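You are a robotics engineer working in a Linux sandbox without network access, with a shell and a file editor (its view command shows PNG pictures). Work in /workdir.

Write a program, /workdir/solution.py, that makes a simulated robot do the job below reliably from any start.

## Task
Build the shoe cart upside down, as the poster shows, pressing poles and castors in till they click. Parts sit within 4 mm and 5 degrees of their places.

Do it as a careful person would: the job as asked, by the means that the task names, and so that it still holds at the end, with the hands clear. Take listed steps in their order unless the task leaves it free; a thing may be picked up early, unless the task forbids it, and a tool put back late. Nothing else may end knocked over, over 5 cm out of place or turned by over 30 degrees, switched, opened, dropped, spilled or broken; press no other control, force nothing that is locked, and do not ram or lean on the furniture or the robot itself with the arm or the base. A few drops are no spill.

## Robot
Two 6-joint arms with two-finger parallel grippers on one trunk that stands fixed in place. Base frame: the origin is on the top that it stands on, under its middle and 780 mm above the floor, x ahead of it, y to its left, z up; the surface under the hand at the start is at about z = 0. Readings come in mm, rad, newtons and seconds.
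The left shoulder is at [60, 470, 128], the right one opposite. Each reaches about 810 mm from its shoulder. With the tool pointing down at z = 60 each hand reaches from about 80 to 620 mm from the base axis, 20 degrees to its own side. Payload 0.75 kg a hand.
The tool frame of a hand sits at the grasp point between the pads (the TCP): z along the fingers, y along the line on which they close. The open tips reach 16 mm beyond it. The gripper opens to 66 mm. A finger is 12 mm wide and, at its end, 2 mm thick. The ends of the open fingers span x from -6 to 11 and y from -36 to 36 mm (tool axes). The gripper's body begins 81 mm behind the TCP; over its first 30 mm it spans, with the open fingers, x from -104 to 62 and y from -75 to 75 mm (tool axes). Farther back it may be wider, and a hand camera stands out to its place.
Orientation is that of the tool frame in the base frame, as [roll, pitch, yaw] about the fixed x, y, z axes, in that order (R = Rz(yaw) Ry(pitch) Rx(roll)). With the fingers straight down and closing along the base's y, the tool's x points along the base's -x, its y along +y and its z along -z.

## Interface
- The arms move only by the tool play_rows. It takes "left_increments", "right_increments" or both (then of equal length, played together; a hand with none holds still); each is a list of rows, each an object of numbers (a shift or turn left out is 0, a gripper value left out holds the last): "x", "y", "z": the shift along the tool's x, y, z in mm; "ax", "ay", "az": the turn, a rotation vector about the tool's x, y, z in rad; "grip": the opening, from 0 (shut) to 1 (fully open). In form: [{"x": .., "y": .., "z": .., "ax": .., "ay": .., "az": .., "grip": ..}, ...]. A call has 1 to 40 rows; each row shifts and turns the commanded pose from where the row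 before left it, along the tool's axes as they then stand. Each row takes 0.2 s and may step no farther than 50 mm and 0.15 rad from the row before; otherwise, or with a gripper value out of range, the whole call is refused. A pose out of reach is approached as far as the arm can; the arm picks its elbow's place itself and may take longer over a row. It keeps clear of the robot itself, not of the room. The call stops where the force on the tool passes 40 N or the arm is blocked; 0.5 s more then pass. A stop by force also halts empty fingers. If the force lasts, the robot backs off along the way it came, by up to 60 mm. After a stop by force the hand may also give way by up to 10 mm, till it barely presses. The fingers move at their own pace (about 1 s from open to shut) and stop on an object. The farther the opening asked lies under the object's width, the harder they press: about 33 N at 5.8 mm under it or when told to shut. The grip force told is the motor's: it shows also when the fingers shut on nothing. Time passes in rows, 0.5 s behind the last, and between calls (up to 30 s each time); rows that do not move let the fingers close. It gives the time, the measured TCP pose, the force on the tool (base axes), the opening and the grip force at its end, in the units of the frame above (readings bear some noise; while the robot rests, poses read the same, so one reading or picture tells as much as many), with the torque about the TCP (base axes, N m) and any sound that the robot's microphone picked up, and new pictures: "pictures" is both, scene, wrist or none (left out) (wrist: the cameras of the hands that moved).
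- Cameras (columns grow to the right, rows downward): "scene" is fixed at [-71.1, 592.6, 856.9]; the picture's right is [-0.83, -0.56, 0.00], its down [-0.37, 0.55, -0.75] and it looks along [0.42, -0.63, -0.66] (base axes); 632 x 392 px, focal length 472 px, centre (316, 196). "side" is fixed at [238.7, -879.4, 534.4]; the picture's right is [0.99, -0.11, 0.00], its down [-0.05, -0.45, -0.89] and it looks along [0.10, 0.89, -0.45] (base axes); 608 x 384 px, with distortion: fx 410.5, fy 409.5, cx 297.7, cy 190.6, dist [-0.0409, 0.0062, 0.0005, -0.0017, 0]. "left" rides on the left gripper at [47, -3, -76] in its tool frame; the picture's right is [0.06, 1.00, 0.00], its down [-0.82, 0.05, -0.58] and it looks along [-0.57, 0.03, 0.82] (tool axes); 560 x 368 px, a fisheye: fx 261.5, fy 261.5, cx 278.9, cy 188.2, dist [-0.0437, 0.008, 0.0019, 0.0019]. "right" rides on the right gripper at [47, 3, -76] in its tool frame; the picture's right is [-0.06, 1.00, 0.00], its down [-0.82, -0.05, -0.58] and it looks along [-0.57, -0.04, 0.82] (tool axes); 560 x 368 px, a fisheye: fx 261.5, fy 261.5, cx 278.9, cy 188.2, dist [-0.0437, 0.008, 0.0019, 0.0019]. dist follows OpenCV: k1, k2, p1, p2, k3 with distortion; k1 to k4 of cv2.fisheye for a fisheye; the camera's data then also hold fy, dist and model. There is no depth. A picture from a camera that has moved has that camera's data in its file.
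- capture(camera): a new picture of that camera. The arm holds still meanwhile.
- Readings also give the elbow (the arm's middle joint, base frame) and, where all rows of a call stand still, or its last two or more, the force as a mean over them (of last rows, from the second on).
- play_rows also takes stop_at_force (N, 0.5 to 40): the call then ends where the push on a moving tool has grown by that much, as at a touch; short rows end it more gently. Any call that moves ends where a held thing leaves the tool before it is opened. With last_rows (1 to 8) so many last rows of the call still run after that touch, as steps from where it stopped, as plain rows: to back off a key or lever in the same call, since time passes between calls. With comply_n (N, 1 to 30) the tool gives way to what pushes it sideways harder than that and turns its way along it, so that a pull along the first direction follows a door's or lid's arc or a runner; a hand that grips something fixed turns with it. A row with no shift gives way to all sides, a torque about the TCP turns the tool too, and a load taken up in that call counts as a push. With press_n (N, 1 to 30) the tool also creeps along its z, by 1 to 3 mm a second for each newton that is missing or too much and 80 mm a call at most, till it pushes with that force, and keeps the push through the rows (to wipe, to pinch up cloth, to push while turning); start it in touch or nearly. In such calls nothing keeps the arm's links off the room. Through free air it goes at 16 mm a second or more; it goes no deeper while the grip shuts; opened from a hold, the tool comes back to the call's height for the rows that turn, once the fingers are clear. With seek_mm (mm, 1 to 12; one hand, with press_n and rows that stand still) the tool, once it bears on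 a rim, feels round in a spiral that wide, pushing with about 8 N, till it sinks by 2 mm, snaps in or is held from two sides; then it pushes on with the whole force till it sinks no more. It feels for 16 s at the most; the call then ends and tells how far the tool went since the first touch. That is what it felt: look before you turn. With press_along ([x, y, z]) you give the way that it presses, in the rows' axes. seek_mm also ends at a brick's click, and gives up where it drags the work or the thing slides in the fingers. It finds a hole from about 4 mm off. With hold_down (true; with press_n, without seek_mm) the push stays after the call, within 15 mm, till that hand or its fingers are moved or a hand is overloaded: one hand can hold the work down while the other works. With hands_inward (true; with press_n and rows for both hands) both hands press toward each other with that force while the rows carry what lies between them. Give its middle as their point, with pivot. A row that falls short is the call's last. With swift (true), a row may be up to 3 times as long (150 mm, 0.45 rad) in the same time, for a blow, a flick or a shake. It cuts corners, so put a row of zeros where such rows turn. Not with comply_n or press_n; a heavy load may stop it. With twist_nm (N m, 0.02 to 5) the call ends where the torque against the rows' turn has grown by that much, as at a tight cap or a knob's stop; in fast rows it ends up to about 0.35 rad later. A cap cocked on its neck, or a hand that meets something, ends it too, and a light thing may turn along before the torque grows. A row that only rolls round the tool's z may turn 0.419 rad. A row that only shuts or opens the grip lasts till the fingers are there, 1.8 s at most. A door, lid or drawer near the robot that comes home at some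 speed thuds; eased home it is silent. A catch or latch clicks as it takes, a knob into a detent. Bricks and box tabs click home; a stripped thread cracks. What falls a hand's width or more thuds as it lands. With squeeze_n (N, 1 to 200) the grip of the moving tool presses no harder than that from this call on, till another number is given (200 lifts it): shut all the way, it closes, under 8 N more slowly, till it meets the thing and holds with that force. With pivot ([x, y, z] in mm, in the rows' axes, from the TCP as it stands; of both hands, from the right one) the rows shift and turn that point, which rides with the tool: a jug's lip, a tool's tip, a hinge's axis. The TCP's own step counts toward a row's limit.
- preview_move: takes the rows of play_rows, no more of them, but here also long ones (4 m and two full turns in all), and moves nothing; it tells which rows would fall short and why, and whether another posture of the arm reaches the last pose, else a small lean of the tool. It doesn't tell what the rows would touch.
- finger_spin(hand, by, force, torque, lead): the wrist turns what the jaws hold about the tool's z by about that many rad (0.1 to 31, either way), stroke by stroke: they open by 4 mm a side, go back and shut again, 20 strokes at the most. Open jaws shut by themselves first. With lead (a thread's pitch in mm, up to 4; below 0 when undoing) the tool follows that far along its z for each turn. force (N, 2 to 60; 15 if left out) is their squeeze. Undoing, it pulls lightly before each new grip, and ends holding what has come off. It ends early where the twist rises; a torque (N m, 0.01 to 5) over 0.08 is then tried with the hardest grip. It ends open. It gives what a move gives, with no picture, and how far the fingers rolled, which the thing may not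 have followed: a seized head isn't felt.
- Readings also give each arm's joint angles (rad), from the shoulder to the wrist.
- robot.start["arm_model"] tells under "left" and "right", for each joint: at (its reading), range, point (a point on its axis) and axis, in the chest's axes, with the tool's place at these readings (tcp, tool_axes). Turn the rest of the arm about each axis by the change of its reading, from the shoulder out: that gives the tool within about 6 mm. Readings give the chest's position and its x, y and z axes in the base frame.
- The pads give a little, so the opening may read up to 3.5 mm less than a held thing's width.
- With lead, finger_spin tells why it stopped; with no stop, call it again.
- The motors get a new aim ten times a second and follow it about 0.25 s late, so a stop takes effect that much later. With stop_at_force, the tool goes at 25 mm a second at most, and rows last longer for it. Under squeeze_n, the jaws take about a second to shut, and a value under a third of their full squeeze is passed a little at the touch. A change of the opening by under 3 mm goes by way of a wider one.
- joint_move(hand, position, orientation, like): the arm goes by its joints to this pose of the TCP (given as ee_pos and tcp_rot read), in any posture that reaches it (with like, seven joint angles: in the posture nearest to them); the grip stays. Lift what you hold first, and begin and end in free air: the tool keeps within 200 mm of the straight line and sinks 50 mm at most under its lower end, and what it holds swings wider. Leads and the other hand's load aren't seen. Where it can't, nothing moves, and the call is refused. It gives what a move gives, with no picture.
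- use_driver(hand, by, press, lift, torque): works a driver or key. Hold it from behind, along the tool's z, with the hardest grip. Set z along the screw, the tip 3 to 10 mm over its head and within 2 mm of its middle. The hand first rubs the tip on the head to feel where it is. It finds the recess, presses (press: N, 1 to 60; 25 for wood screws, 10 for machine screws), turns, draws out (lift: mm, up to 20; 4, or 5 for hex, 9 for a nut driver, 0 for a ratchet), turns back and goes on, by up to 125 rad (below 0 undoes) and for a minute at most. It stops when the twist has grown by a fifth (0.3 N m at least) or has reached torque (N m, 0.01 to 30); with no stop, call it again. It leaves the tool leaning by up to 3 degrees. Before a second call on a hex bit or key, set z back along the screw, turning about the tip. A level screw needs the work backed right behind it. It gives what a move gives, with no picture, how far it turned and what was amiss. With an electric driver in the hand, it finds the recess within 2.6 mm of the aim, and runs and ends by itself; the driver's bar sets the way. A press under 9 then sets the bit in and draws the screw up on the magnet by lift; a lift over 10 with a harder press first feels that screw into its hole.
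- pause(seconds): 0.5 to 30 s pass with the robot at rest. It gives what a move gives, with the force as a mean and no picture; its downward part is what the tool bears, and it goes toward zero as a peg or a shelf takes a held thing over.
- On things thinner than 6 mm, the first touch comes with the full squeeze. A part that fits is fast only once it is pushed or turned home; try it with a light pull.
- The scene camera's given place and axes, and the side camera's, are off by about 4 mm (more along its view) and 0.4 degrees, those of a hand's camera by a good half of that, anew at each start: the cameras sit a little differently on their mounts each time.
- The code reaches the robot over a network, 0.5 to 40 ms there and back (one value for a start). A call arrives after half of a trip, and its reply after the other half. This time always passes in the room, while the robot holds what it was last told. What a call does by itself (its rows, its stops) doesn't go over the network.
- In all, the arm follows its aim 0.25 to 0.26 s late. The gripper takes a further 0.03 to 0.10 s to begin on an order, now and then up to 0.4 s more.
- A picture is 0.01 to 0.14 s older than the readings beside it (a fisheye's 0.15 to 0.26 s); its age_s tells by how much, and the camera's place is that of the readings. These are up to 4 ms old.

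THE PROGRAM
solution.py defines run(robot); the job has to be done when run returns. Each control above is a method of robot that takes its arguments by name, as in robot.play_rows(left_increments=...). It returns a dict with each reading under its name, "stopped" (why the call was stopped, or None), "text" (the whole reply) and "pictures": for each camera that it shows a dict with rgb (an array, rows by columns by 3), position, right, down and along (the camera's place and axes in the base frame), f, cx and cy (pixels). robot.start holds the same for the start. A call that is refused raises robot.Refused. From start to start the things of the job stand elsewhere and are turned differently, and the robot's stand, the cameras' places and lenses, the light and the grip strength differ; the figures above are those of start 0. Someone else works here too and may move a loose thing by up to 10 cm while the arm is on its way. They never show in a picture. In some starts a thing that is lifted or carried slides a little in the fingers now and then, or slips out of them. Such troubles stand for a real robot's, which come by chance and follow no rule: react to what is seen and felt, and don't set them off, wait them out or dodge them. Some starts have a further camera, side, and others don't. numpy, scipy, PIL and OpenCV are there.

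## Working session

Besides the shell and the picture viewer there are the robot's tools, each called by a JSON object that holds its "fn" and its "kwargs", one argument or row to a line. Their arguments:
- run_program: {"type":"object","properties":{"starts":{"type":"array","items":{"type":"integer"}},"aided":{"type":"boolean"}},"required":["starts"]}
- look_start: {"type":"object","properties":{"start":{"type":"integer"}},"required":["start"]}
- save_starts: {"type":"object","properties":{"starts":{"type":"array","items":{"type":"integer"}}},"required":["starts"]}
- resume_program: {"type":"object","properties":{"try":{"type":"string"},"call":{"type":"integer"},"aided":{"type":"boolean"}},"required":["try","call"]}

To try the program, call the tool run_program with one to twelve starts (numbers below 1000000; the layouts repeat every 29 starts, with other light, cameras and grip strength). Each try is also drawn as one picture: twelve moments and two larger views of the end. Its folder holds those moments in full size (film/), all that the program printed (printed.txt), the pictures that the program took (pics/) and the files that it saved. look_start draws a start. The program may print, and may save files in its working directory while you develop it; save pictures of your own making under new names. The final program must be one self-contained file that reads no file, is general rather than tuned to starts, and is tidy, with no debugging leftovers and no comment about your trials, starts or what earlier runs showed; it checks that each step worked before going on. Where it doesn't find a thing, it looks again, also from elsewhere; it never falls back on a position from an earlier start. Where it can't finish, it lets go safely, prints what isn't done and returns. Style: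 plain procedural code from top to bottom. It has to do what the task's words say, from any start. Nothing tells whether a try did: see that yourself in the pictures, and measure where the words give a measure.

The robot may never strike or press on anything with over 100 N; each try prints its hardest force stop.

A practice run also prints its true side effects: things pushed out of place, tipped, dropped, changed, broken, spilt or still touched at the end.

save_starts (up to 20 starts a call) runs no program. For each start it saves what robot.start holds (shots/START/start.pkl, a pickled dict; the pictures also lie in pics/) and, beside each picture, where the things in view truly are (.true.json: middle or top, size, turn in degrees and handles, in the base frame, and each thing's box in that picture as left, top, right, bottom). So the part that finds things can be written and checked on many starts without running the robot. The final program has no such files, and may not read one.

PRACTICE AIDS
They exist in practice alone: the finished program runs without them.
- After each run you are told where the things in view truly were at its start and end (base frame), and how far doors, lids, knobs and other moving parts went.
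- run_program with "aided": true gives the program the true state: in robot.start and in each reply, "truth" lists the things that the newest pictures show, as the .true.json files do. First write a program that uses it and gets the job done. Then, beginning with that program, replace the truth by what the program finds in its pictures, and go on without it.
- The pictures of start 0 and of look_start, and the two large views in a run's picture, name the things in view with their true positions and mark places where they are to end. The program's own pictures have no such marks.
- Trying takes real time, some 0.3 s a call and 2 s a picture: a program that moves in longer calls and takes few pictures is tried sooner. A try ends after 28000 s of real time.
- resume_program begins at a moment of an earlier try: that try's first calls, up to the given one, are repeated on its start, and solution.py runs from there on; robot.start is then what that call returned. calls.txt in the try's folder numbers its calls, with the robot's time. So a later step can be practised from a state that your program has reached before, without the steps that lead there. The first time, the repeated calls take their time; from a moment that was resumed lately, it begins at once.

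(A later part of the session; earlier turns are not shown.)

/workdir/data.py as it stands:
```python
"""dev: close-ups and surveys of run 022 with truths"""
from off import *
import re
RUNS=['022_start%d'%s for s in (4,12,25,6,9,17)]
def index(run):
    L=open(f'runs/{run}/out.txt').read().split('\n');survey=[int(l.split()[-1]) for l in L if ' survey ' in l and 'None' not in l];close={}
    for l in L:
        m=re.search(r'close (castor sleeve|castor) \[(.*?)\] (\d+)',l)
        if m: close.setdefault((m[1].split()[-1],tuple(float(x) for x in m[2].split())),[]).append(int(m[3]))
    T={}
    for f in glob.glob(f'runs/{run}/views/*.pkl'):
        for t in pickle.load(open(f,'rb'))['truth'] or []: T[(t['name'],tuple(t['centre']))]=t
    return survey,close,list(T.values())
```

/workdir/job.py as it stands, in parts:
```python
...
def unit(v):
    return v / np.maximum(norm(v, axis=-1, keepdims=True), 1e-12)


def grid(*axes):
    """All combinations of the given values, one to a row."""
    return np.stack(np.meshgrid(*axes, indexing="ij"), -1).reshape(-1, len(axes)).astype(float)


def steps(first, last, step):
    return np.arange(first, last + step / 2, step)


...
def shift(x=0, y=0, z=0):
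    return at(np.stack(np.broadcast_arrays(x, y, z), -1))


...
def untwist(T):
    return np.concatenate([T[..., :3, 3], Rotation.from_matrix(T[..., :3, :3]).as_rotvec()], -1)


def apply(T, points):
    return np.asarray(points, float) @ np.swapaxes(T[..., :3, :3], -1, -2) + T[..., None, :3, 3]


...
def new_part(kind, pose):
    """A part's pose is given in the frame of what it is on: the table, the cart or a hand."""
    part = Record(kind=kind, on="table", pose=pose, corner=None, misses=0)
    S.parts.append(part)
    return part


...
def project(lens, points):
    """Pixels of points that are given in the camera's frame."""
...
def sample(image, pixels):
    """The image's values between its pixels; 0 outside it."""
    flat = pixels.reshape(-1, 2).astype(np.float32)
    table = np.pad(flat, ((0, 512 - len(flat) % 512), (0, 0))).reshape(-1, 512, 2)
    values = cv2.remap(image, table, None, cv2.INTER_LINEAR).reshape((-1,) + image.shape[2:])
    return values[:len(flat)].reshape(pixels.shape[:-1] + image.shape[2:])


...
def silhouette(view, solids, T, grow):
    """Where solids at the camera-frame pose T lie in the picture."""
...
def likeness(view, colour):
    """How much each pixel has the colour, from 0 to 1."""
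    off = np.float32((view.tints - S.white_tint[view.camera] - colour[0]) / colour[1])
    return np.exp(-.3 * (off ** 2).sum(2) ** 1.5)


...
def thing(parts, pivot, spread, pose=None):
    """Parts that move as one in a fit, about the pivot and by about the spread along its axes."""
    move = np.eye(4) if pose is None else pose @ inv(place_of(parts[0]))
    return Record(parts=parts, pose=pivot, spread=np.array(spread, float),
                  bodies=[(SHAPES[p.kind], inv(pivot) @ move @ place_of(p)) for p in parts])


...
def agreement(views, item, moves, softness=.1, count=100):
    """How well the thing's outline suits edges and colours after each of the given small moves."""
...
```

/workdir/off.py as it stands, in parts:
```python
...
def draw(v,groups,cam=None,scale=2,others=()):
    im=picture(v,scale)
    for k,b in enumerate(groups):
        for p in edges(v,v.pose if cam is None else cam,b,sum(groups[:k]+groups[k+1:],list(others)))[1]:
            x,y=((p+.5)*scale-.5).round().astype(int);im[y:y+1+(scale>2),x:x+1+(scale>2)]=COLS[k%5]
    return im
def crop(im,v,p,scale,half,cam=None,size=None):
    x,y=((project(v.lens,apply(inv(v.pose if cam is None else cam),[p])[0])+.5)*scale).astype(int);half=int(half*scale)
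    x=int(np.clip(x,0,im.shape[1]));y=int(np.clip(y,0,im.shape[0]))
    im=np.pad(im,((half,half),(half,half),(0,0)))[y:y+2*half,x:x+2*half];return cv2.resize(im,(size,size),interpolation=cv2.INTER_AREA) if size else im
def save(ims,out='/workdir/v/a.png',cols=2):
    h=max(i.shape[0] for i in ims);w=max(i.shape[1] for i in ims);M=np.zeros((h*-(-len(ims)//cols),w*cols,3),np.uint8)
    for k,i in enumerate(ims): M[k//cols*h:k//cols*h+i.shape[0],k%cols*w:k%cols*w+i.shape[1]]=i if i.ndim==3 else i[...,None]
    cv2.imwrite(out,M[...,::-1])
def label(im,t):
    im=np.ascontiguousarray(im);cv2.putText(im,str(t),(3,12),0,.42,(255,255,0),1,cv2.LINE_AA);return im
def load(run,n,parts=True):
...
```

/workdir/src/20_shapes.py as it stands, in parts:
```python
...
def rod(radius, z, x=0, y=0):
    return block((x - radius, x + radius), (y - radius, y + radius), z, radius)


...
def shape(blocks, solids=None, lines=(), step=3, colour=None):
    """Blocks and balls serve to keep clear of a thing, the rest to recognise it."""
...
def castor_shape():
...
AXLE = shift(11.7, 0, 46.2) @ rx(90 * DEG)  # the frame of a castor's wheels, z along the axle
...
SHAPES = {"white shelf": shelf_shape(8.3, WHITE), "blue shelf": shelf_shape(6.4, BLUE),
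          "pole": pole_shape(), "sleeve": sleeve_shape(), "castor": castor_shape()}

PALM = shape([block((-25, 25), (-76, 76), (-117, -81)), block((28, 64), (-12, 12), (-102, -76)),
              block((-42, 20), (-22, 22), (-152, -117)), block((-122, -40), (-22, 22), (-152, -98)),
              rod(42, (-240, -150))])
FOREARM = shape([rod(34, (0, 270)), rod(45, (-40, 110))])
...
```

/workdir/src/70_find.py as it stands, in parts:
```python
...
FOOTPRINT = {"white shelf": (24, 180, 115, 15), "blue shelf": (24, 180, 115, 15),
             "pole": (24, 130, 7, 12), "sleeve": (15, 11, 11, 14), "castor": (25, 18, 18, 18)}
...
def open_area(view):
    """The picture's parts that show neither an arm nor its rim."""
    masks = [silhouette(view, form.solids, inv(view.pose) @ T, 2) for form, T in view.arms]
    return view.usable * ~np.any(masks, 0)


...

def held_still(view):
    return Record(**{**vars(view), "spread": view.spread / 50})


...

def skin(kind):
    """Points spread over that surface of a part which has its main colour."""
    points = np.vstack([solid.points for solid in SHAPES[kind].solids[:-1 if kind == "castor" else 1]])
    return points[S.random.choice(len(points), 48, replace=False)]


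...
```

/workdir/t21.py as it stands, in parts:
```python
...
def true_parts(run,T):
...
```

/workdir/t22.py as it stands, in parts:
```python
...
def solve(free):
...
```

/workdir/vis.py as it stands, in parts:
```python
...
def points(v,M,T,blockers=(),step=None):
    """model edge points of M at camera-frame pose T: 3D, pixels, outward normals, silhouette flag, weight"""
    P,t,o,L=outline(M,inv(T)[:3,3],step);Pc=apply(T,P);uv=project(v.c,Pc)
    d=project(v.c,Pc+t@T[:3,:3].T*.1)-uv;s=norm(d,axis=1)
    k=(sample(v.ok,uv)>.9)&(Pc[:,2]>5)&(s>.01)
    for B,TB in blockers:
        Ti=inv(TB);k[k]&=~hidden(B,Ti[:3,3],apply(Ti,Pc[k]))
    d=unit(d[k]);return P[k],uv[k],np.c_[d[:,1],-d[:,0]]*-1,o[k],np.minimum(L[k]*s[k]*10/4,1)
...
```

```bash
cd /workdir; python - <<'E'
p='src/20_shapes.py';s=open(p).read()
i=s.index('GREY = ');j=s.index('WOOD = ')
s=s[:i]+'''GREY = (-.5, .01, 0), (.28, .12, .04)
BLACK = (-1.85, -.02, -.015), (.6, .17, .06)
CREAM = (-.3, .18, .047), (.45, .11, .03)
'''+s[j:]
s=s.replace('''"castor": castor_shape()}
''','''"castor": castor_shape()}
# The cylinder by which a small part is first recognised, and where it is in the part.
DRUMS = {"sleeve": (shape([rod(11, (-17, 17))], step=2.5, colour=BLACK), shift(z=17)),
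         "castor": (shape([rod(21.4, (-17, 17))], step=3.5, colour=CREAM), AXLE)}
''')
open(p,'w').write(s)
p='src/70_find.py';s=open(p).read()
i=s.index('def skin')
s=s[:i]+'''def with_pose(view, pose):
    return Record(**{**vars(view), "pose": pose})


def lone(part, form, pose, spread=(6, .2)):
    """A shape at a pose that stands for the part in a fit."""
    return Record(parts=[part], pose=pose, spread=np.repeat(spread, 3), bodies=[(form, np.eye(4))])


def find_drum(part, spot, views):
    """The best fits of a small part's main cylinder near the spot, whichever way it points."""
    drum, guesses = DRUMS[part.kind][0], []
    shifts = grid(steps(-16, 16, 2), steps(-16, 16, 2), (-12, 0, 12))
    for tilt, count in ((0, 1), (18, 6), (36, 12), (54, 16), (72, 18), (90, 10)):
        for yaw in np.arange(count) * (180 if tilt == 90 else 360) / count:
            item = lone(part, drum, at(spot) @ rz(yaw * DEG) @ ry(tilt * DEG))
            merit, offsets = 0, []
            for view in views:
                moves = shifts @ view.pose[:3, :3].T
                suits = agreement([view], item, at(moves), 1.8, 60) - (norm(moves, axis=1) / 90) ** 2
                merit, offsets = merit + suits.max(), offsets + [moves[suits.argmax()]]
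            guesses.append((merit, item.pose, np.array(offsets)))
    fits = []
    for _, pose, offsets in sorted(guesses, key=lambda g: -g[0])[:4]:
        rays = [unit(spot + offset - view.pose[:3, 3]) for offset, view in zip(offsets, views)]
        across = np.array([np.eye(3) - .85 * np.outer(ray, ray) for ray in rays])
        common = np.linalg.solve(across.sum(0), np.einsum("nij,nj->i", across, offsets))
        shifted = [with_pose(view, at(a @ (common - offset)) @ view.pose)
                   for view, a, offset in zip(views, across, offsets)]
        fits.append(judged(shifted, lone(part, drum, at(common) @ pose), (5, 4, 3)))
    return sorted(fits, key=lambda f: -f.merit)


def judged(views, item, spans=(4, 3, 2, 2)):
    """A fit of one thing, with the adjusted views and a merit that counts edges and colour."""
    found = fit(views, [item], spans)
    found.views = [with_pose(view, T) for view, T in zip(views, found.cameras)]
    suits = agreement(found.views, with_pose(item, found.poses[0]), np.eye(4)[None])[0]
    found.merit = (found.scores[0] + suits) / 2
    return found


def loose(part, pose, spread=(6, .15)):
    return thing([part], pose @ shift(z=MIDDLE[part.kind]), np.repeat(spread, 3), pose)


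def recognise(part, spot, views):
    """Fits of a small part however it lies near the spot, the best first."""
    fits, inside = [], DRUMS[part.kind][1]
    for drum in find_drum(part, spot, views)[:2]:
        turns = grid((0, 180), steps(0, 345, 15)) * DEG if part.kind == "castor" else np.zeros((1, 2))
        poses = drum.poses[0] @ rx(turns[:, 0]) @ rz(turns[:, 1]) @ inv(inside)
        suits = np.array([agreement(drum.views, loose(part, T), np.eye(4)[None], 1)[0] for T in poses])
        suits[poses[:, 2, 3] < -10] = -1
        fits += [judged(drum.views, loose(part, T)) for T in poses[(-suits).argsort()[:4]]]
    return sorted(fits, key=lambda f: -f.merit)
'''
s=s.replace('''def held_still(view):
    return Record(**{**vars(view), "spread": view.spread / 50})''','''def held_still(view):
    return Record(**{**vars(view), "spread": view.spread / 50})''')
open(p,'w').write(s)
p='src/75_calibrate.py';s=open(p).read();s=s.replace('loose','free');open(p,'w').write(s)
E
cat > t14.py <<'E'
from data import *
import sys,t21
mode=sys.argv[1];ims=[]
for run in RUNS:
    survey,close,T=index(run);TP=t21.true_parts(run,T);V={n:load(run,n) for n in survey+sum(close.values(),[])};base=S.parts[:2]
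    for k,p,c,m in TP:
        if k not in('castor','sleeve'): continue
        key=min(close,key=lambda a:norm(np.subtract(a[1],c))+1000*(a[0]!=k))
        spot=np.r_[c[:2]+S.random.normal(size=2)*4,FOOTPRINT[k][0]]
        def q(v):
            l=apply(inv(v.pose),spot+grid(*[(-18,18)]*3));return sample(v.usable,project(v.lens,l)).mean()**2/norm(l.mean(0))
        vs=[V[n] for n in close[key]] if mode=='close' else sorted([V[n] for n in survey if q(V[n])>.0012],key=lambda v:-q(v))[:3]
        if not vs: print('no view',run,k,c);continue
        S.parts=list(base);part=new_part(k,np.eye(4));t=time.time();fs=recognise(part,spot,vs);f=fs[0];P=f.places[0]
        def diff(P,p): return np.degrees(norm(untwist(inv(p)@P)[3:]) if k=='castor' else np.arccos(abs(P[:3,2]@p[:3,2])))
        ang=diff(P,p);alt=[g.merit for g in fs if diff(g.places[0],P)>25]
        e=(P@DRUMS[k][1])[:3,3]-c
        if ang>8 or norm(e)>8 or f.merit<.45: 
          print(run[9:],k,c,len(vs),'err',e.round(),'ang %.0f merit %.2f alt %.2f t %.1f'%(ang,f.merit,max(alt,default=0),time.time()-t),flush=True)
          for v in f.views[:2]: ims.append(label(crop(draw(v,[[(SHAPES[k],P)]],None,4),v,c,4,261*50/norm(v.pose[:3,3]-c),None,240),f'{run[9:]} {v.n} {ang:.0f}'))
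        else: print('%s%.2f/%.2f'%(k[0],f.merit,max(alt,default=0)),end=' ')
print(time.time()-t)
save(ims,'v/%s.png'%mode,cols=8)
E
(python t14.py survey > o6.txt &  python t14.py close; wait); echo; cat o6.txt
```

```text
s0.82/0.00 s0.81/0.00 s0.83/0.00 s0.82/0.00 c0.87/0.83 c0.91/0.78 4 castor [533. -29.  23.] 2 err [-0. -1. -7.] ang 70 merit 0.76 alt 0.72 t 0.8
4 castor [591. -11.  18.] 2 err [-2. -1. -3.] ang 147 merit 0.63 alt 0.62 t 0.8
s0.77/0.00 s0.82/0.00 s0.82/0.00 s0.83/0.00 12 castor [ 302. -147.   59.] 2 err [  4.  -2. -10.] ang 11 merit 0.65 alt 0.65 t 0.7
12 castor [ 217. -152.   59.] 2 err [  2.   5. -23.] ang 130 merit 0.43 alt 0.41 t 0.8
c0.93/0.83 c0.72/0.65 s0.82/0.00 s0.92/0.00 s0.80/0.00 25 sleeve [ 441. -164.   25.] 2 err [  4.  -3. -10.] ang 2 merit 0.65 alt 0.00 t 0.3
c0.78/0.78 25 castor [ 182. -129.   18.] 2 err [-4. -4. -0.] ang 180 merit 0.76 alt 0.71 t 0.7
25 castor [ 723. -127.   20.] 2 err [-2. -3.  3.] ang 179 merit 0.72 alt 0.67 t 0.7
c0.89/0.78 s0.77/0.00 s0.78/0.00 s0.90/0.00 6 sleeve [ 620. -152.   17.] 2 err [ 2. -8.  4.] ang 2 merit 0.79 alt 0.00 t 0.4
6 castor [ 441. -173.   59.] 2 err [ -1.  -8. -12.] ang 162 merit 0.38 alt 0.36 t 0.7
6 castor [ 356. -173.   59.] 2 err [ -4.  -2. -16.] ang 100 merit 0.47 alt 0.47 t 0.8
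6 castor [ 271. -173.   59.] 2 err [ -6.  -9. -10.] ang 116 merit 0.49 alt 0.46 t 0.7
6 castor [ 692. -123.   23.] 2 err [ 2. -7.  4.] ang 3 merit 0.95 alt 0.84 t 0.7
s0.95/0.00 s0.78/0.00 s0.76/0.00 9 sleeve [ 436. -147.   25.] 2 err [-4. -1. -4.] ang 19 merit 0.60 alt 0.59 t 0.4
c0.86/0.83 c0.92/0.84 c1.01/0.86 c0.99/0.80 s0.82/0.74 s0.74/0.00 s0.73/0.00 s0.90/0.00 c0.93/0.87 17 castor [ 306. -123.   59.] 2 err [-6. -7. -9.] ang 116 merit 0.46 alt 0.45 t 0.8
c0.99/0.88 c0.82/0.67 0.7360494136810303

s0.70/0.00 s0.85/0.00 s0.79/0.00 4 sleeve [ 594. -137.   17.] 1 err [ 1.  2. -1.] ang 22 merit 0.89 alt 0.00 t 0.2
no view 022_start4 castor [ 499. -133.   31.]
c0.75/0.68 4 castor [533. -29.  23.] 2 err [-2.  6. -4.] ang 105 merit 0.70 alt 0.70 t 0.8
4 castor [591. -11.  18.] 2 err [-4.  0.  2.] ang 177 merit 0.66 alt 0.65 t 0.7
s0.82/0.00 s0.90/0.00 s0.84/0.00 s0.84/0.00 c0.76/0.76 12 castor [ 217. -152.   59.] 3 err [-1.  1. -3.] ang 180 merit 0.91 alt 0.91 t 1.0
12 castor [ 604. -136.   23.] 3 err [2. 1. 2.] ang 112 merit 0.61 alt 0.58 t 1.0
c0.83/0.73 s0.79/0.00 25 sleeve [152. -89.  11.] 1 err [ 2. -4.  4.] ang 37 merit 0.74 alt 0.74 t 0.2
s0.74/0.00 s0.58/0.57 c0.71/0.64 c0.74/0.70 c0.80/0.79 c0.84/0.78 s0.80/0.00 s0.77/0.00 s0.77/0.00 s0.83/0.00 6 castor [ 441. -173.   59.] 3 err [  2.  -0. -10.] ang 4 merit 0.62 alt 0.58 t 1.1
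6 castor [ 356. -173.   59.] 3 err [  2.   6. -26.] ang 179 merit 0.49 alt 0.48 t 1.0
6 castor [ 271. -173.   59.] 3 err [ -9.  -0. -13.] ang 145 merit 0.43 alt 0.42 t 1.0
6 castor [ 692. -123.   23.] 1 err [-1. -2.  6.] ang 26 merit 1.05 alt 1.05 t 0.4
s0.85/0.00 s0.80/0.00 s0.80/0.00 s0.73/0.00 9 castor [ 356. -173.   59.] 3 err [ -6.   2. -16.] ang 180 merit 0.43 alt 0.42 t 1.1
c0.91/0.88 c0.85/0.74 c0.86/0.77 s0.80/0.00 s0.64/0.00 s0.76/0.00 s0.85/0.00 17 castor [ 427. -116.   50.] 1 err [-11.  13. -10.] ang 83 merit 0.49 alt 0.48 t 0.4
17 castor [ 306. -123.   59.] 3 err [-3.  6. -7.] ang 6 merit 0.63 alt 0.60 t 1.1
c0.80/0.76 17 castor [ 146. -158.   23.] 1 err [-8. -3. -7.] ang 179 merit 0.81 alt 0.76 t 0.4
0.3818042278289795/workdir/t14.py:15: RuntimeWarning: invalid value encountered in arccos
  def diff(P,p): return np.degrees(norm(untwist(inv(p)@P)[3:]) if k=='castor' else np.arccos(abs(P[:3,2]@p[:3,2])))
/workdir/t14.py:15: RuntimeWarning: invalid value encountered in arccos
  def diff(P,p): return np.degrees(norm(untwist(inv(p)@P)[3:]) if k=='castor' else np.arccos(abs(P[:3,2]@p[:3,2])))
```

View /workdir/v/close.png

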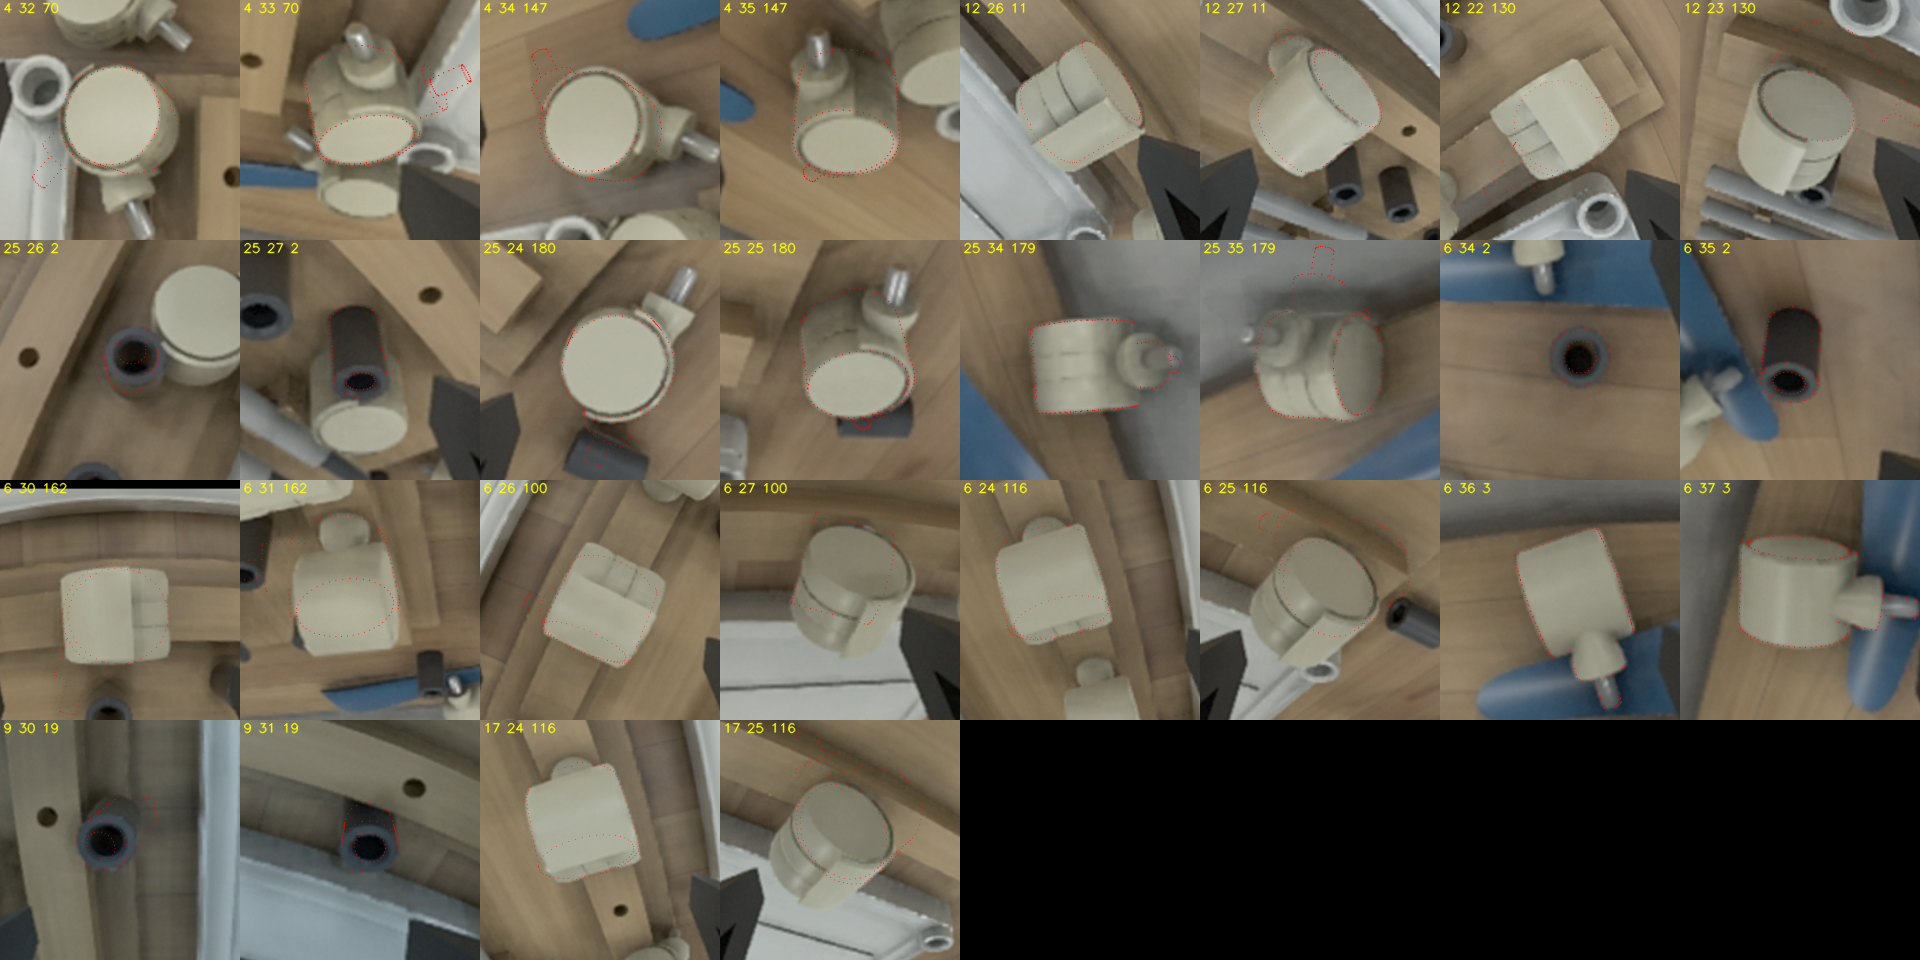

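```bash
cd /workdir; python - <<'E'
p='src/70_find.py';s=open(p).read()
i=s.index('def judged')
s=s[:i]+'''def coverage(views, form, pose):
    """How much of its colour a shape covers, less what it covers of others, per view in cm^2."""
    total = 0
    for view in views:
        local = inv(view.pose) @ pose
        if ("cover", form.colour) not in view.fields:
            like = likeness(view, form.colour)
            view.fields["cover", form.colour] = np.clip(5 * like - 1, -1, 1) * open_area(view)
        inside = silhouette(view, form.solids[:3], local, 0)
        total += view.fields["cover", form.colour][inside].sum() * (norm(local[:3, 3]) / view.lens["f"]) ** 2
    return total / 100 / len(views)


def judged(views, item, spans=(5, 4, 3, 2, 2)):
    """A fit of one thing, with the adjusted views and a merit that counts edges and colour."""
    found = fit(views, [item], spans)
    found.views = [with_pose(view, T) for view, T in zip(views, found.cameras)]
    suits = agreement(found.views, with_pose(item, found.poses[0]), np.eye(4)[None])[0]
    found.merit = (found.scores[0] + suits) / 2
    return found


def loose(part, pose, spread=(6, .15)):
    return thing([part], pose @ shift(z=MIDDLE[part.kind]), np.repeat(spread, 3), pose)


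def recognise(part, spots, views):
    """Fits of a small part however it lies near one of the spots, the best first."""
    form, inside, fits = SHAPES[part.kind], DRUMS[part.kind][1], []
    drums = sorted(sum((find_drum(part, spot, views) for spot in spots), []), key=lambda f: -f.merit)
    for drum in drums[:2]:
        turns = grid((0, 180), steps(0, 345, 15)) * DEG if part.kind == "castor" else np.zeros((1, 2))
        poses = drum.poses[0] @ rx(turns[:, 0]) @ rz(turns[:, 1]) @ inv(inside)
        suits = np.array([coverage(drum.views, form, T) - 9 * (T[2, 3] < -10) for T in poses])
        fits += [judged(drum.views, loose(part, T)) for T in poses[(-suits).argsort()[:8]]]
    for f in fits:
        f.cover = coverage(f.views, form, f.places[0])
    return fits
'''
open(p,'w').write(s)
E
cat > t14.py <<'E'
from data import *
import sys,t21
mode=sys.argv[1];out=[]
for run in RUNS:
    survey,close,T=index(run);TP=t21.true_parts(run,T);V={n:load(run,n) for n in survey+sum(close.values(),[])};base=S.parts[:2]
    for k,p,c,m in TP:
        if k not in('castor','sleeve'): continue
        key=min(close,key=lambda a:norm(np.subtract(a[1],c))+1000*(a[0]!=k))
        spot=np.r_[c[:2]+S.random.normal(size=2)*4,FOOTPRINT[k][0]]
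        def q(v):
            l=apply(inv(v.pose),spot+grid(*[(-18,18)]*3));return sample(v.usable,project(v.lens,l)).mean()**2/norm(l.mean(0))
        vs=[V[n] for n in close[key]] if mode=='close' else sorted([V[n] for n in survey if q(V[n])>.0012],key=lambda v:-q(v))[:3]
        if not vs: continue
        S.parts=list(base);part=new_part(k,np.eye(4));t=time.time();fs=recognise(part,[spot,spot+[0,0,28]][:1+(k=='castor')],vs)
        def diff(P,p): return np.degrees(norm(untwist(inv(p)@P)[3:]) if k=='castor' else np.arccos(min(1,abs(P[:3,2]@p[:3,2]))))
        out.append((run,k,c,[v.n for v in vs],np.array([[diff(f.places[0],p),f.merit,f.scores[0],f.cover,f.tally[...,0].sum(),f.tally[...,1].sum(),f.effort,f.places[0][2,3]] for f in fs]),[f.places[0] for f in fs],[f.cameras for f in fs]))
print(time.time()-t);pickle.dump(out,open(mode+'.pkl','wb'))
E
cat > t15.py <<'E'
from data import *
for mode in ('close','survey'):
  out=[o for o in pickle.load(open(mode+'.pkl','rb')) if o[1]=='castor']
  print(mode,'no good hypothesis:',[(o[0][9:],o[2].tolist(),o[3],int(o[4][:,0].min())) for o in out if o[4][:,0].min()>12])
  for name,F in dict(merit=lambda a:a[:,1],cover=lambda a:a[:,3]/16,score=lambda a:a[:,2],tot=lambda a:(a[:,4]-.3*a[:,5])/a[:,5].mean(),mtot=lambda a:(a[:,1]-.4)*a[:,5]/a[:,5].mean(),
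    mc=lambda a:a[:,1]+a[:,3]/16,mc2=lambda a:a[:,1]+a[:,3]/8,mtc=lambda a:(a[:,1]-.4)*a[:,5]/a[:,5].mean()+a[:,3]/16,tc=lambda a:(a[:,4]-.3*a[:,5])/a[:,5].mean()+a[:,3]/24).items():
    m=[F(o[4])[o[4][:,0]<12].max()-F(o[4])[o[4][:,0]>20].max(initial=-1) for o in out if o[4][:,0].min()<12];print(name,np.sort(m)[:12])
E
(python t14.py survey > o6.txt &  python t14.py close; wait); python t15.py
```

```text
1.114668607711792
close no good hypothesis: [('4', [533.0, -29.0, 23.0], [32, 33], 116), ('4', [591.0, -11.0, 18.0], [34, 35], 129), ('25', [469.0, -181.0, 26.0], [28, 29], 124), ('25', [182.0, -129.0, 18.0], [24, 25], 16), ('25', [723.0, -127.0, 20.0], [34, 35], 71)]
merit [-0.07  0.    0.02  0.03  0.04  0.04  0.05  0.05  0.08  0.09  0.09  0.1 ]
cover [-0.31 -0.16 -0.12 -0.11 -0.07 -0.05 -0.05 -0.03 -0.01 -0.01  0.    0.01]
score [-0.05  0.01  0.03  0.04  0.04  0.04  0.05  0.05  0.06  0.06  0.08  0.09]
tot [-0.03 -0.02  0.03  0.03  0.04  0.05  0.05  0.05  0.06  0.07  0.08  0.09]
mtot [-0.03  0.01  0.02  0.03  0.04  0.04  0.04  0.05  0.06  0.07  0.12  0.13]
mc [-0.2  -0.07 -0.05 -0.02 -0.   -0.    0.01  0.01  0.05  0.06  0.07  0.08]
mc2 [-0.51 -0.19 -0.16 -0.11 -0.07 -0.06 -0.04 -0.02  0.04  0.05  0.07  0.08]
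mtc [-0.1  -0.06 -0.01 -0.    0.03  0.03  0.05  0.06  0.06  0.08  0.09  0.1 ]
tc [-0.06 -0.04 -0.01  0.01  0.02  0.06  0.06  0.06  0.06  0.07  0.08  0.08]
survey no good hypothesis: [('4', [533.0, -29.0, 23.0], [18, 17], 91), ('4', [591.0, -11.0, 18.0], [18, 17], 50), ('25', [723.0, -127.0, 20.0], [18], 73), ('17', [427.0, -116.0, 50.0], [19], 84), ('17', [146.0, -158.0, 23.0], [16], 23)]
merit [-0.04 -0.02 -0.02 -0.01 -0.01  0.01  0.01  0.02  0.04  0.05  0.06  0.07]
cover [-0.2  -0.15 -0.12 -0.11 -0.05 -0.04 -0.04 -0.03 -0.01  0.    0.    0.01]
score [-0.06 -0.   -0.    0.    0.02  0.02  0.02  0.03  0.03  0.05  0.06  0.07]
tot [-0.07 -0.02 -0.01 -0.    0.01  0.02  0.03  0.04  0.04  0.05  0.05  0.05]
mtot [-0.09 -0.04 -0.02 -0.01 -0.01  0.    0.    0.01  0.05  0.05  0.07  0.07]
mc [-0.16 -0.11 -0.09 -0.07 -0.03 -0.02 -0.    0.01  0.01  0.03  0.05  0.05]
mc2 [-0.3  -0.27 -0.2  -0.14 -0.13 -0.05 -0.    0.01  0.02  0.02  0.04  0.06]
mtc [-0.23 -0.09 -0.09 -0.07 -0.01 -0.01 -0.   -0.    0.01  0.02  0.04  0.07]
tc [-0.11 -0.1  -0.02 -0.01 -0.01  0.    0.01  0.01  0.02  0.04  0.06  0.07]
```

```bash
cd /workdir; cat > t15b.py <<'E'
from data import *
import t21
ims=[]
for run,c,ns in [('4', [533.0, -29.0, 23.0], [32, 33]), ('4', [591.0, -11.0, 18.0], [34, 35]), ('25', [469.0, -181.0, 26.0], [28, 29]),  ('25', [723.0, -127.0, 20.0], [34, 35])]:
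    vs=[load('022_start'+run,n) for n in ns];part=new_part('castor',np.eye(4));spot=np.r_[c[:2],25]
    ds=find_drum(part,spot,vs);print([round(d.merit,2) for d in ds]);d=ds[0]
    for v in d.views:
        h=261*55/norm(v.pose[:3,3]-c)
        ims.append(crop(draw(v,[[(DRUMS['castor'][0],d.poses[0])]],None,4),v,c,4,h,None,320))
        ims.append(crop((np.clip(2.5*likeness(v,CREAM),0,1)*open_area(v)*255).astype(np.uint8)[...,None].repeat(3,2),v,c,1,h,None,320))
save(ims,cols=4)
E
python t15b.py
```

```text
[np.float64(0.73), np.float64(0.73), np.float64(0.61), np.float64(0.59)]
[np.float64(0.73), np.float64(0.67), np.float64(0.67), np.float64(0.66)]
[np.float64(0.82), np.float64(0.81), np.float64(0.72), np.float64(0.6)]
[np.float64(0.75), np.float64(0.52), np.float64(0.42), np.float64(0.36)]
```

View /workdir/v/a.png

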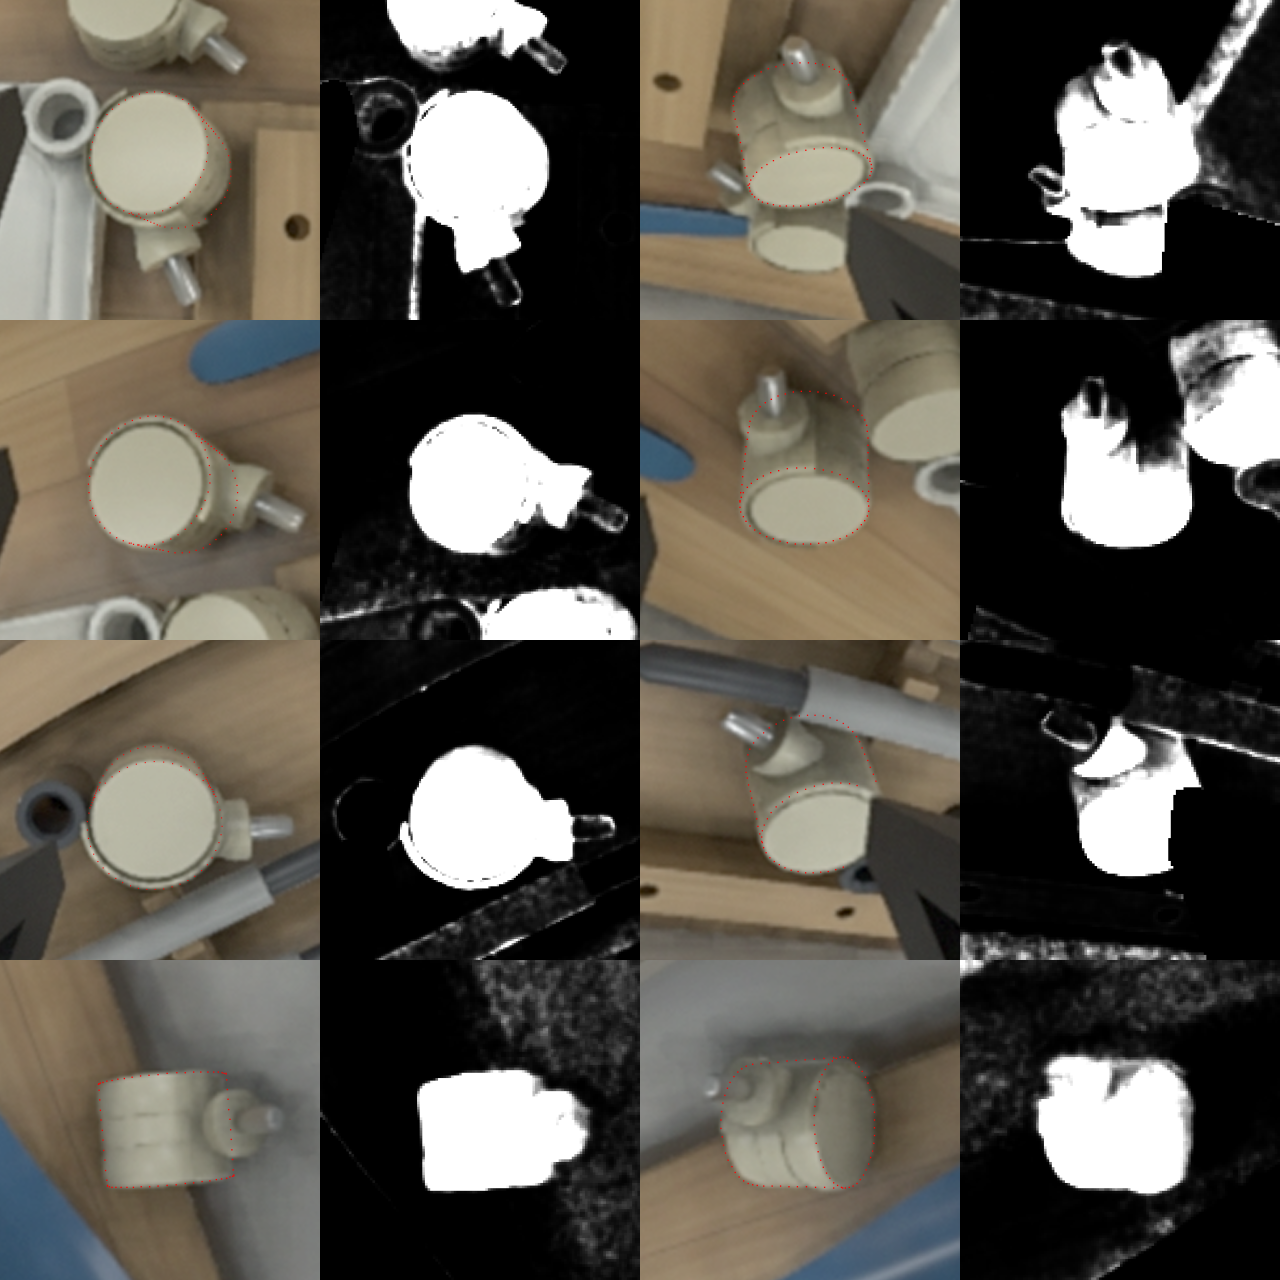

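```bash
cd /workdir; python - <<'E'
p='src/70_find.py';s=open(p).read()
s=s.replace('''        total += view.fields["cover", form.colour][inside].sum() * (norm(local[:3, 3]) / view.lens["f"]) ** 2
''','''        pixel = norm(apply(local, [form.solids[0].middle])) / view.lens["f"]
        total += view.fields["cover", form.colour][inside].sum() * pixel ** 2
''')
open(p,'w').write(s)
E
(python t14.py survey > o6.txt &  python t14.py close; wait); python t15.py
```

```text
1.1159965991973877
close no good hypothesis: [('12', [217.0, -152.0, 59.0], [22, 23], 133)]
merit [-0.07  0.02  0.02  0.03  0.03  0.03  0.05  0.05  0.06  0.07  0.08  0.09]
cover [-0.07 -0.06 -0.01  0.    0.01  0.01  0.01  0.01  0.01  0.02  0.04  0.04]
score [-0.05 -0.    0.    0.02  0.03  0.03  0.03  0.04  0.05  0.05  0.06  0.07]
tot [-0.03  0.01  0.02  0.03  0.03  0.04  0.05  0.05  0.05  0.05  0.06  0.06]
mtot [-0.03  0.02  0.02  0.03  0.03  0.04  0.05  0.06  0.06  0.07  0.08  0.09]
mc [-0.13  0.04  0.07  0.09  0.1   0.11  0.11  0.11  0.11  0.12  0.13  0.13]
mc2 [-0.2   0.05  0.08  0.1   0.11  0.11  0.12  0.15  0.17  0.18  0.18  0.2 ]
mtc [-0.09  0.05  0.07  0.07  0.09  0.09  0.1   0.11  0.11  0.11  0.18  0.18]
tc [-0.07  0.02  0.05  0.05  0.06  0.06  0.06  0.08  0.08  0.1   0.11  0.12]
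survey no good hypothesis: [('4', [591.0, -11.0, 18.0], [18, 17], 50), ('6', [441.0, -173.0, 59.0], [17, 20, 18], 37), ('17', [427.0, -116.0, 50.0], [19], 90)]
merit [-0.04 -0.02 -0.01 -0.01 -0.    0.03  0.05  0.06  0.07  0.08  0.09  0.11]
cover [-0.04 -0.01 -0.01 -0.01 -0.01 -0.   -0.    0.    0.01  0.02  0.03  0.03]
score [-0.02 -0.    0.01  0.02  0.02  0.02  0.03  0.06  0.06  0.07  0.07  0.09]
tot [-0.01  0.02  0.03  0.03  0.03  0.04  0.05  0.05  0.05  0.06  0.06  0.06]
mtot [-0.02 -0.01  0.    0.04  0.05  0.05  0.06  0.06  0.06  0.07  0.07  0.08]
mc [-0.01  0.    0.01  0.04  0.04  0.04  0.07  0.09  0.09  0.11  0.14  0.17]
mc2 [-0.    0.01  0.02  0.04  0.05  0.05  0.07  0.09  0.13  0.14  0.14  0.21]
mtc [-0.01  0.01  0.02  0.05  0.05  0.08  0.09  0.1   0.11  0.12  0.12  0.13]
tc [-0.    0.03  0.03  0.05  0.07  0.07  0.08  0.08  0.08  0.08  0.09  0.09]
```

```bash
cd /workdir; cat > t15b.py <<'E'
from data import *
ims=[]
for mode in ('close','survey'):
  for run,k,c,ns,a,Ps,cams in pickle.load(open(mode+'.pkl','rb')):
    r=(a[:,1]-.4)*a[:,5]/a[:,5].mean()+a[:,3]/20;b=r.argmax()
    if a[b,0]>12:
        print(mode,run,k,c,a[b],a[a[:,0].argmin()])
        for n,cam in list(zip(ns,cams[b]))[:2]:
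            v=load(run,n);v.pose=cam;ims.append(label(crop(draw(v,[[(SHAPES[k],Ps[b])]],None,4),v,c,4,261*55/norm(v.pose[:3,3]-c),None,300),f'{run[9:]} {n}'))
save(ims,cols=6)
E
python t15b.py
```

```text
close 022_start12 castor [ 217. -152.   59.] [179.77   0.9    0.59   8.07 110.09 184.86   0.18  12.07] [133.22   0.48   0.32   7.45  87.74 268.3    0.23 100.83]
close 022_start6 castor [ 441. -173.   59.] [179.67   0.94   0.64  18.37 111.01 171.14   0.69  14.65] [  7.58   0.88   0.59  17.32 109.82 183.87   0.35  12.73]
close 022_start9 sleeve [ 436. -147.   25.] [ 18.91   0.6    0.46   2.58  52.54 111.93   0.11   4.77] [ 17.97   0.59   0.49   2.27  50.28 100.49   0.05   6.37]
survey 022_start4 castor [591. -11.  18.] [147.17   0.65   0.46  14.18  64.6  138.78   0.33  17.45] [ 50.45   0.52   0.39  14.    56.37 139.85   0.61  -7.97]
survey 022_start12 castor [ 217. -152.   59.] [ 12.74   0.96   0.68  12.88  99.85 144.34   0.25  16.04] [  3.83   0.93   0.65  12.87  99.43 149.68   0.22  11.51]
survey 022_start6 castor [ 441. -173.   59.] [180.     0.86   0.63  17.68 139.9  219.87   0.51  16.67] [ 37.3    0.81   0.56  17.57 134.37 235.33   0.38  20.29]
survey 022_start9 castor [ 356. -173.   59.] [ 12.     0.8    0.55  16.67  81.54 145.98   0.13  13.81] [  4.12   0.77   0.54  16.53  87.82 159.35   0.16   9.33]
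survey 022_start17 castor [ 427. -116.   50.] [113.32   0.65   0.46  16.31  24.31  49.37   0.09  32.9 ] [90.87  0.59  0.43 15.22 20.78 45.26  0.15 28.51]
```

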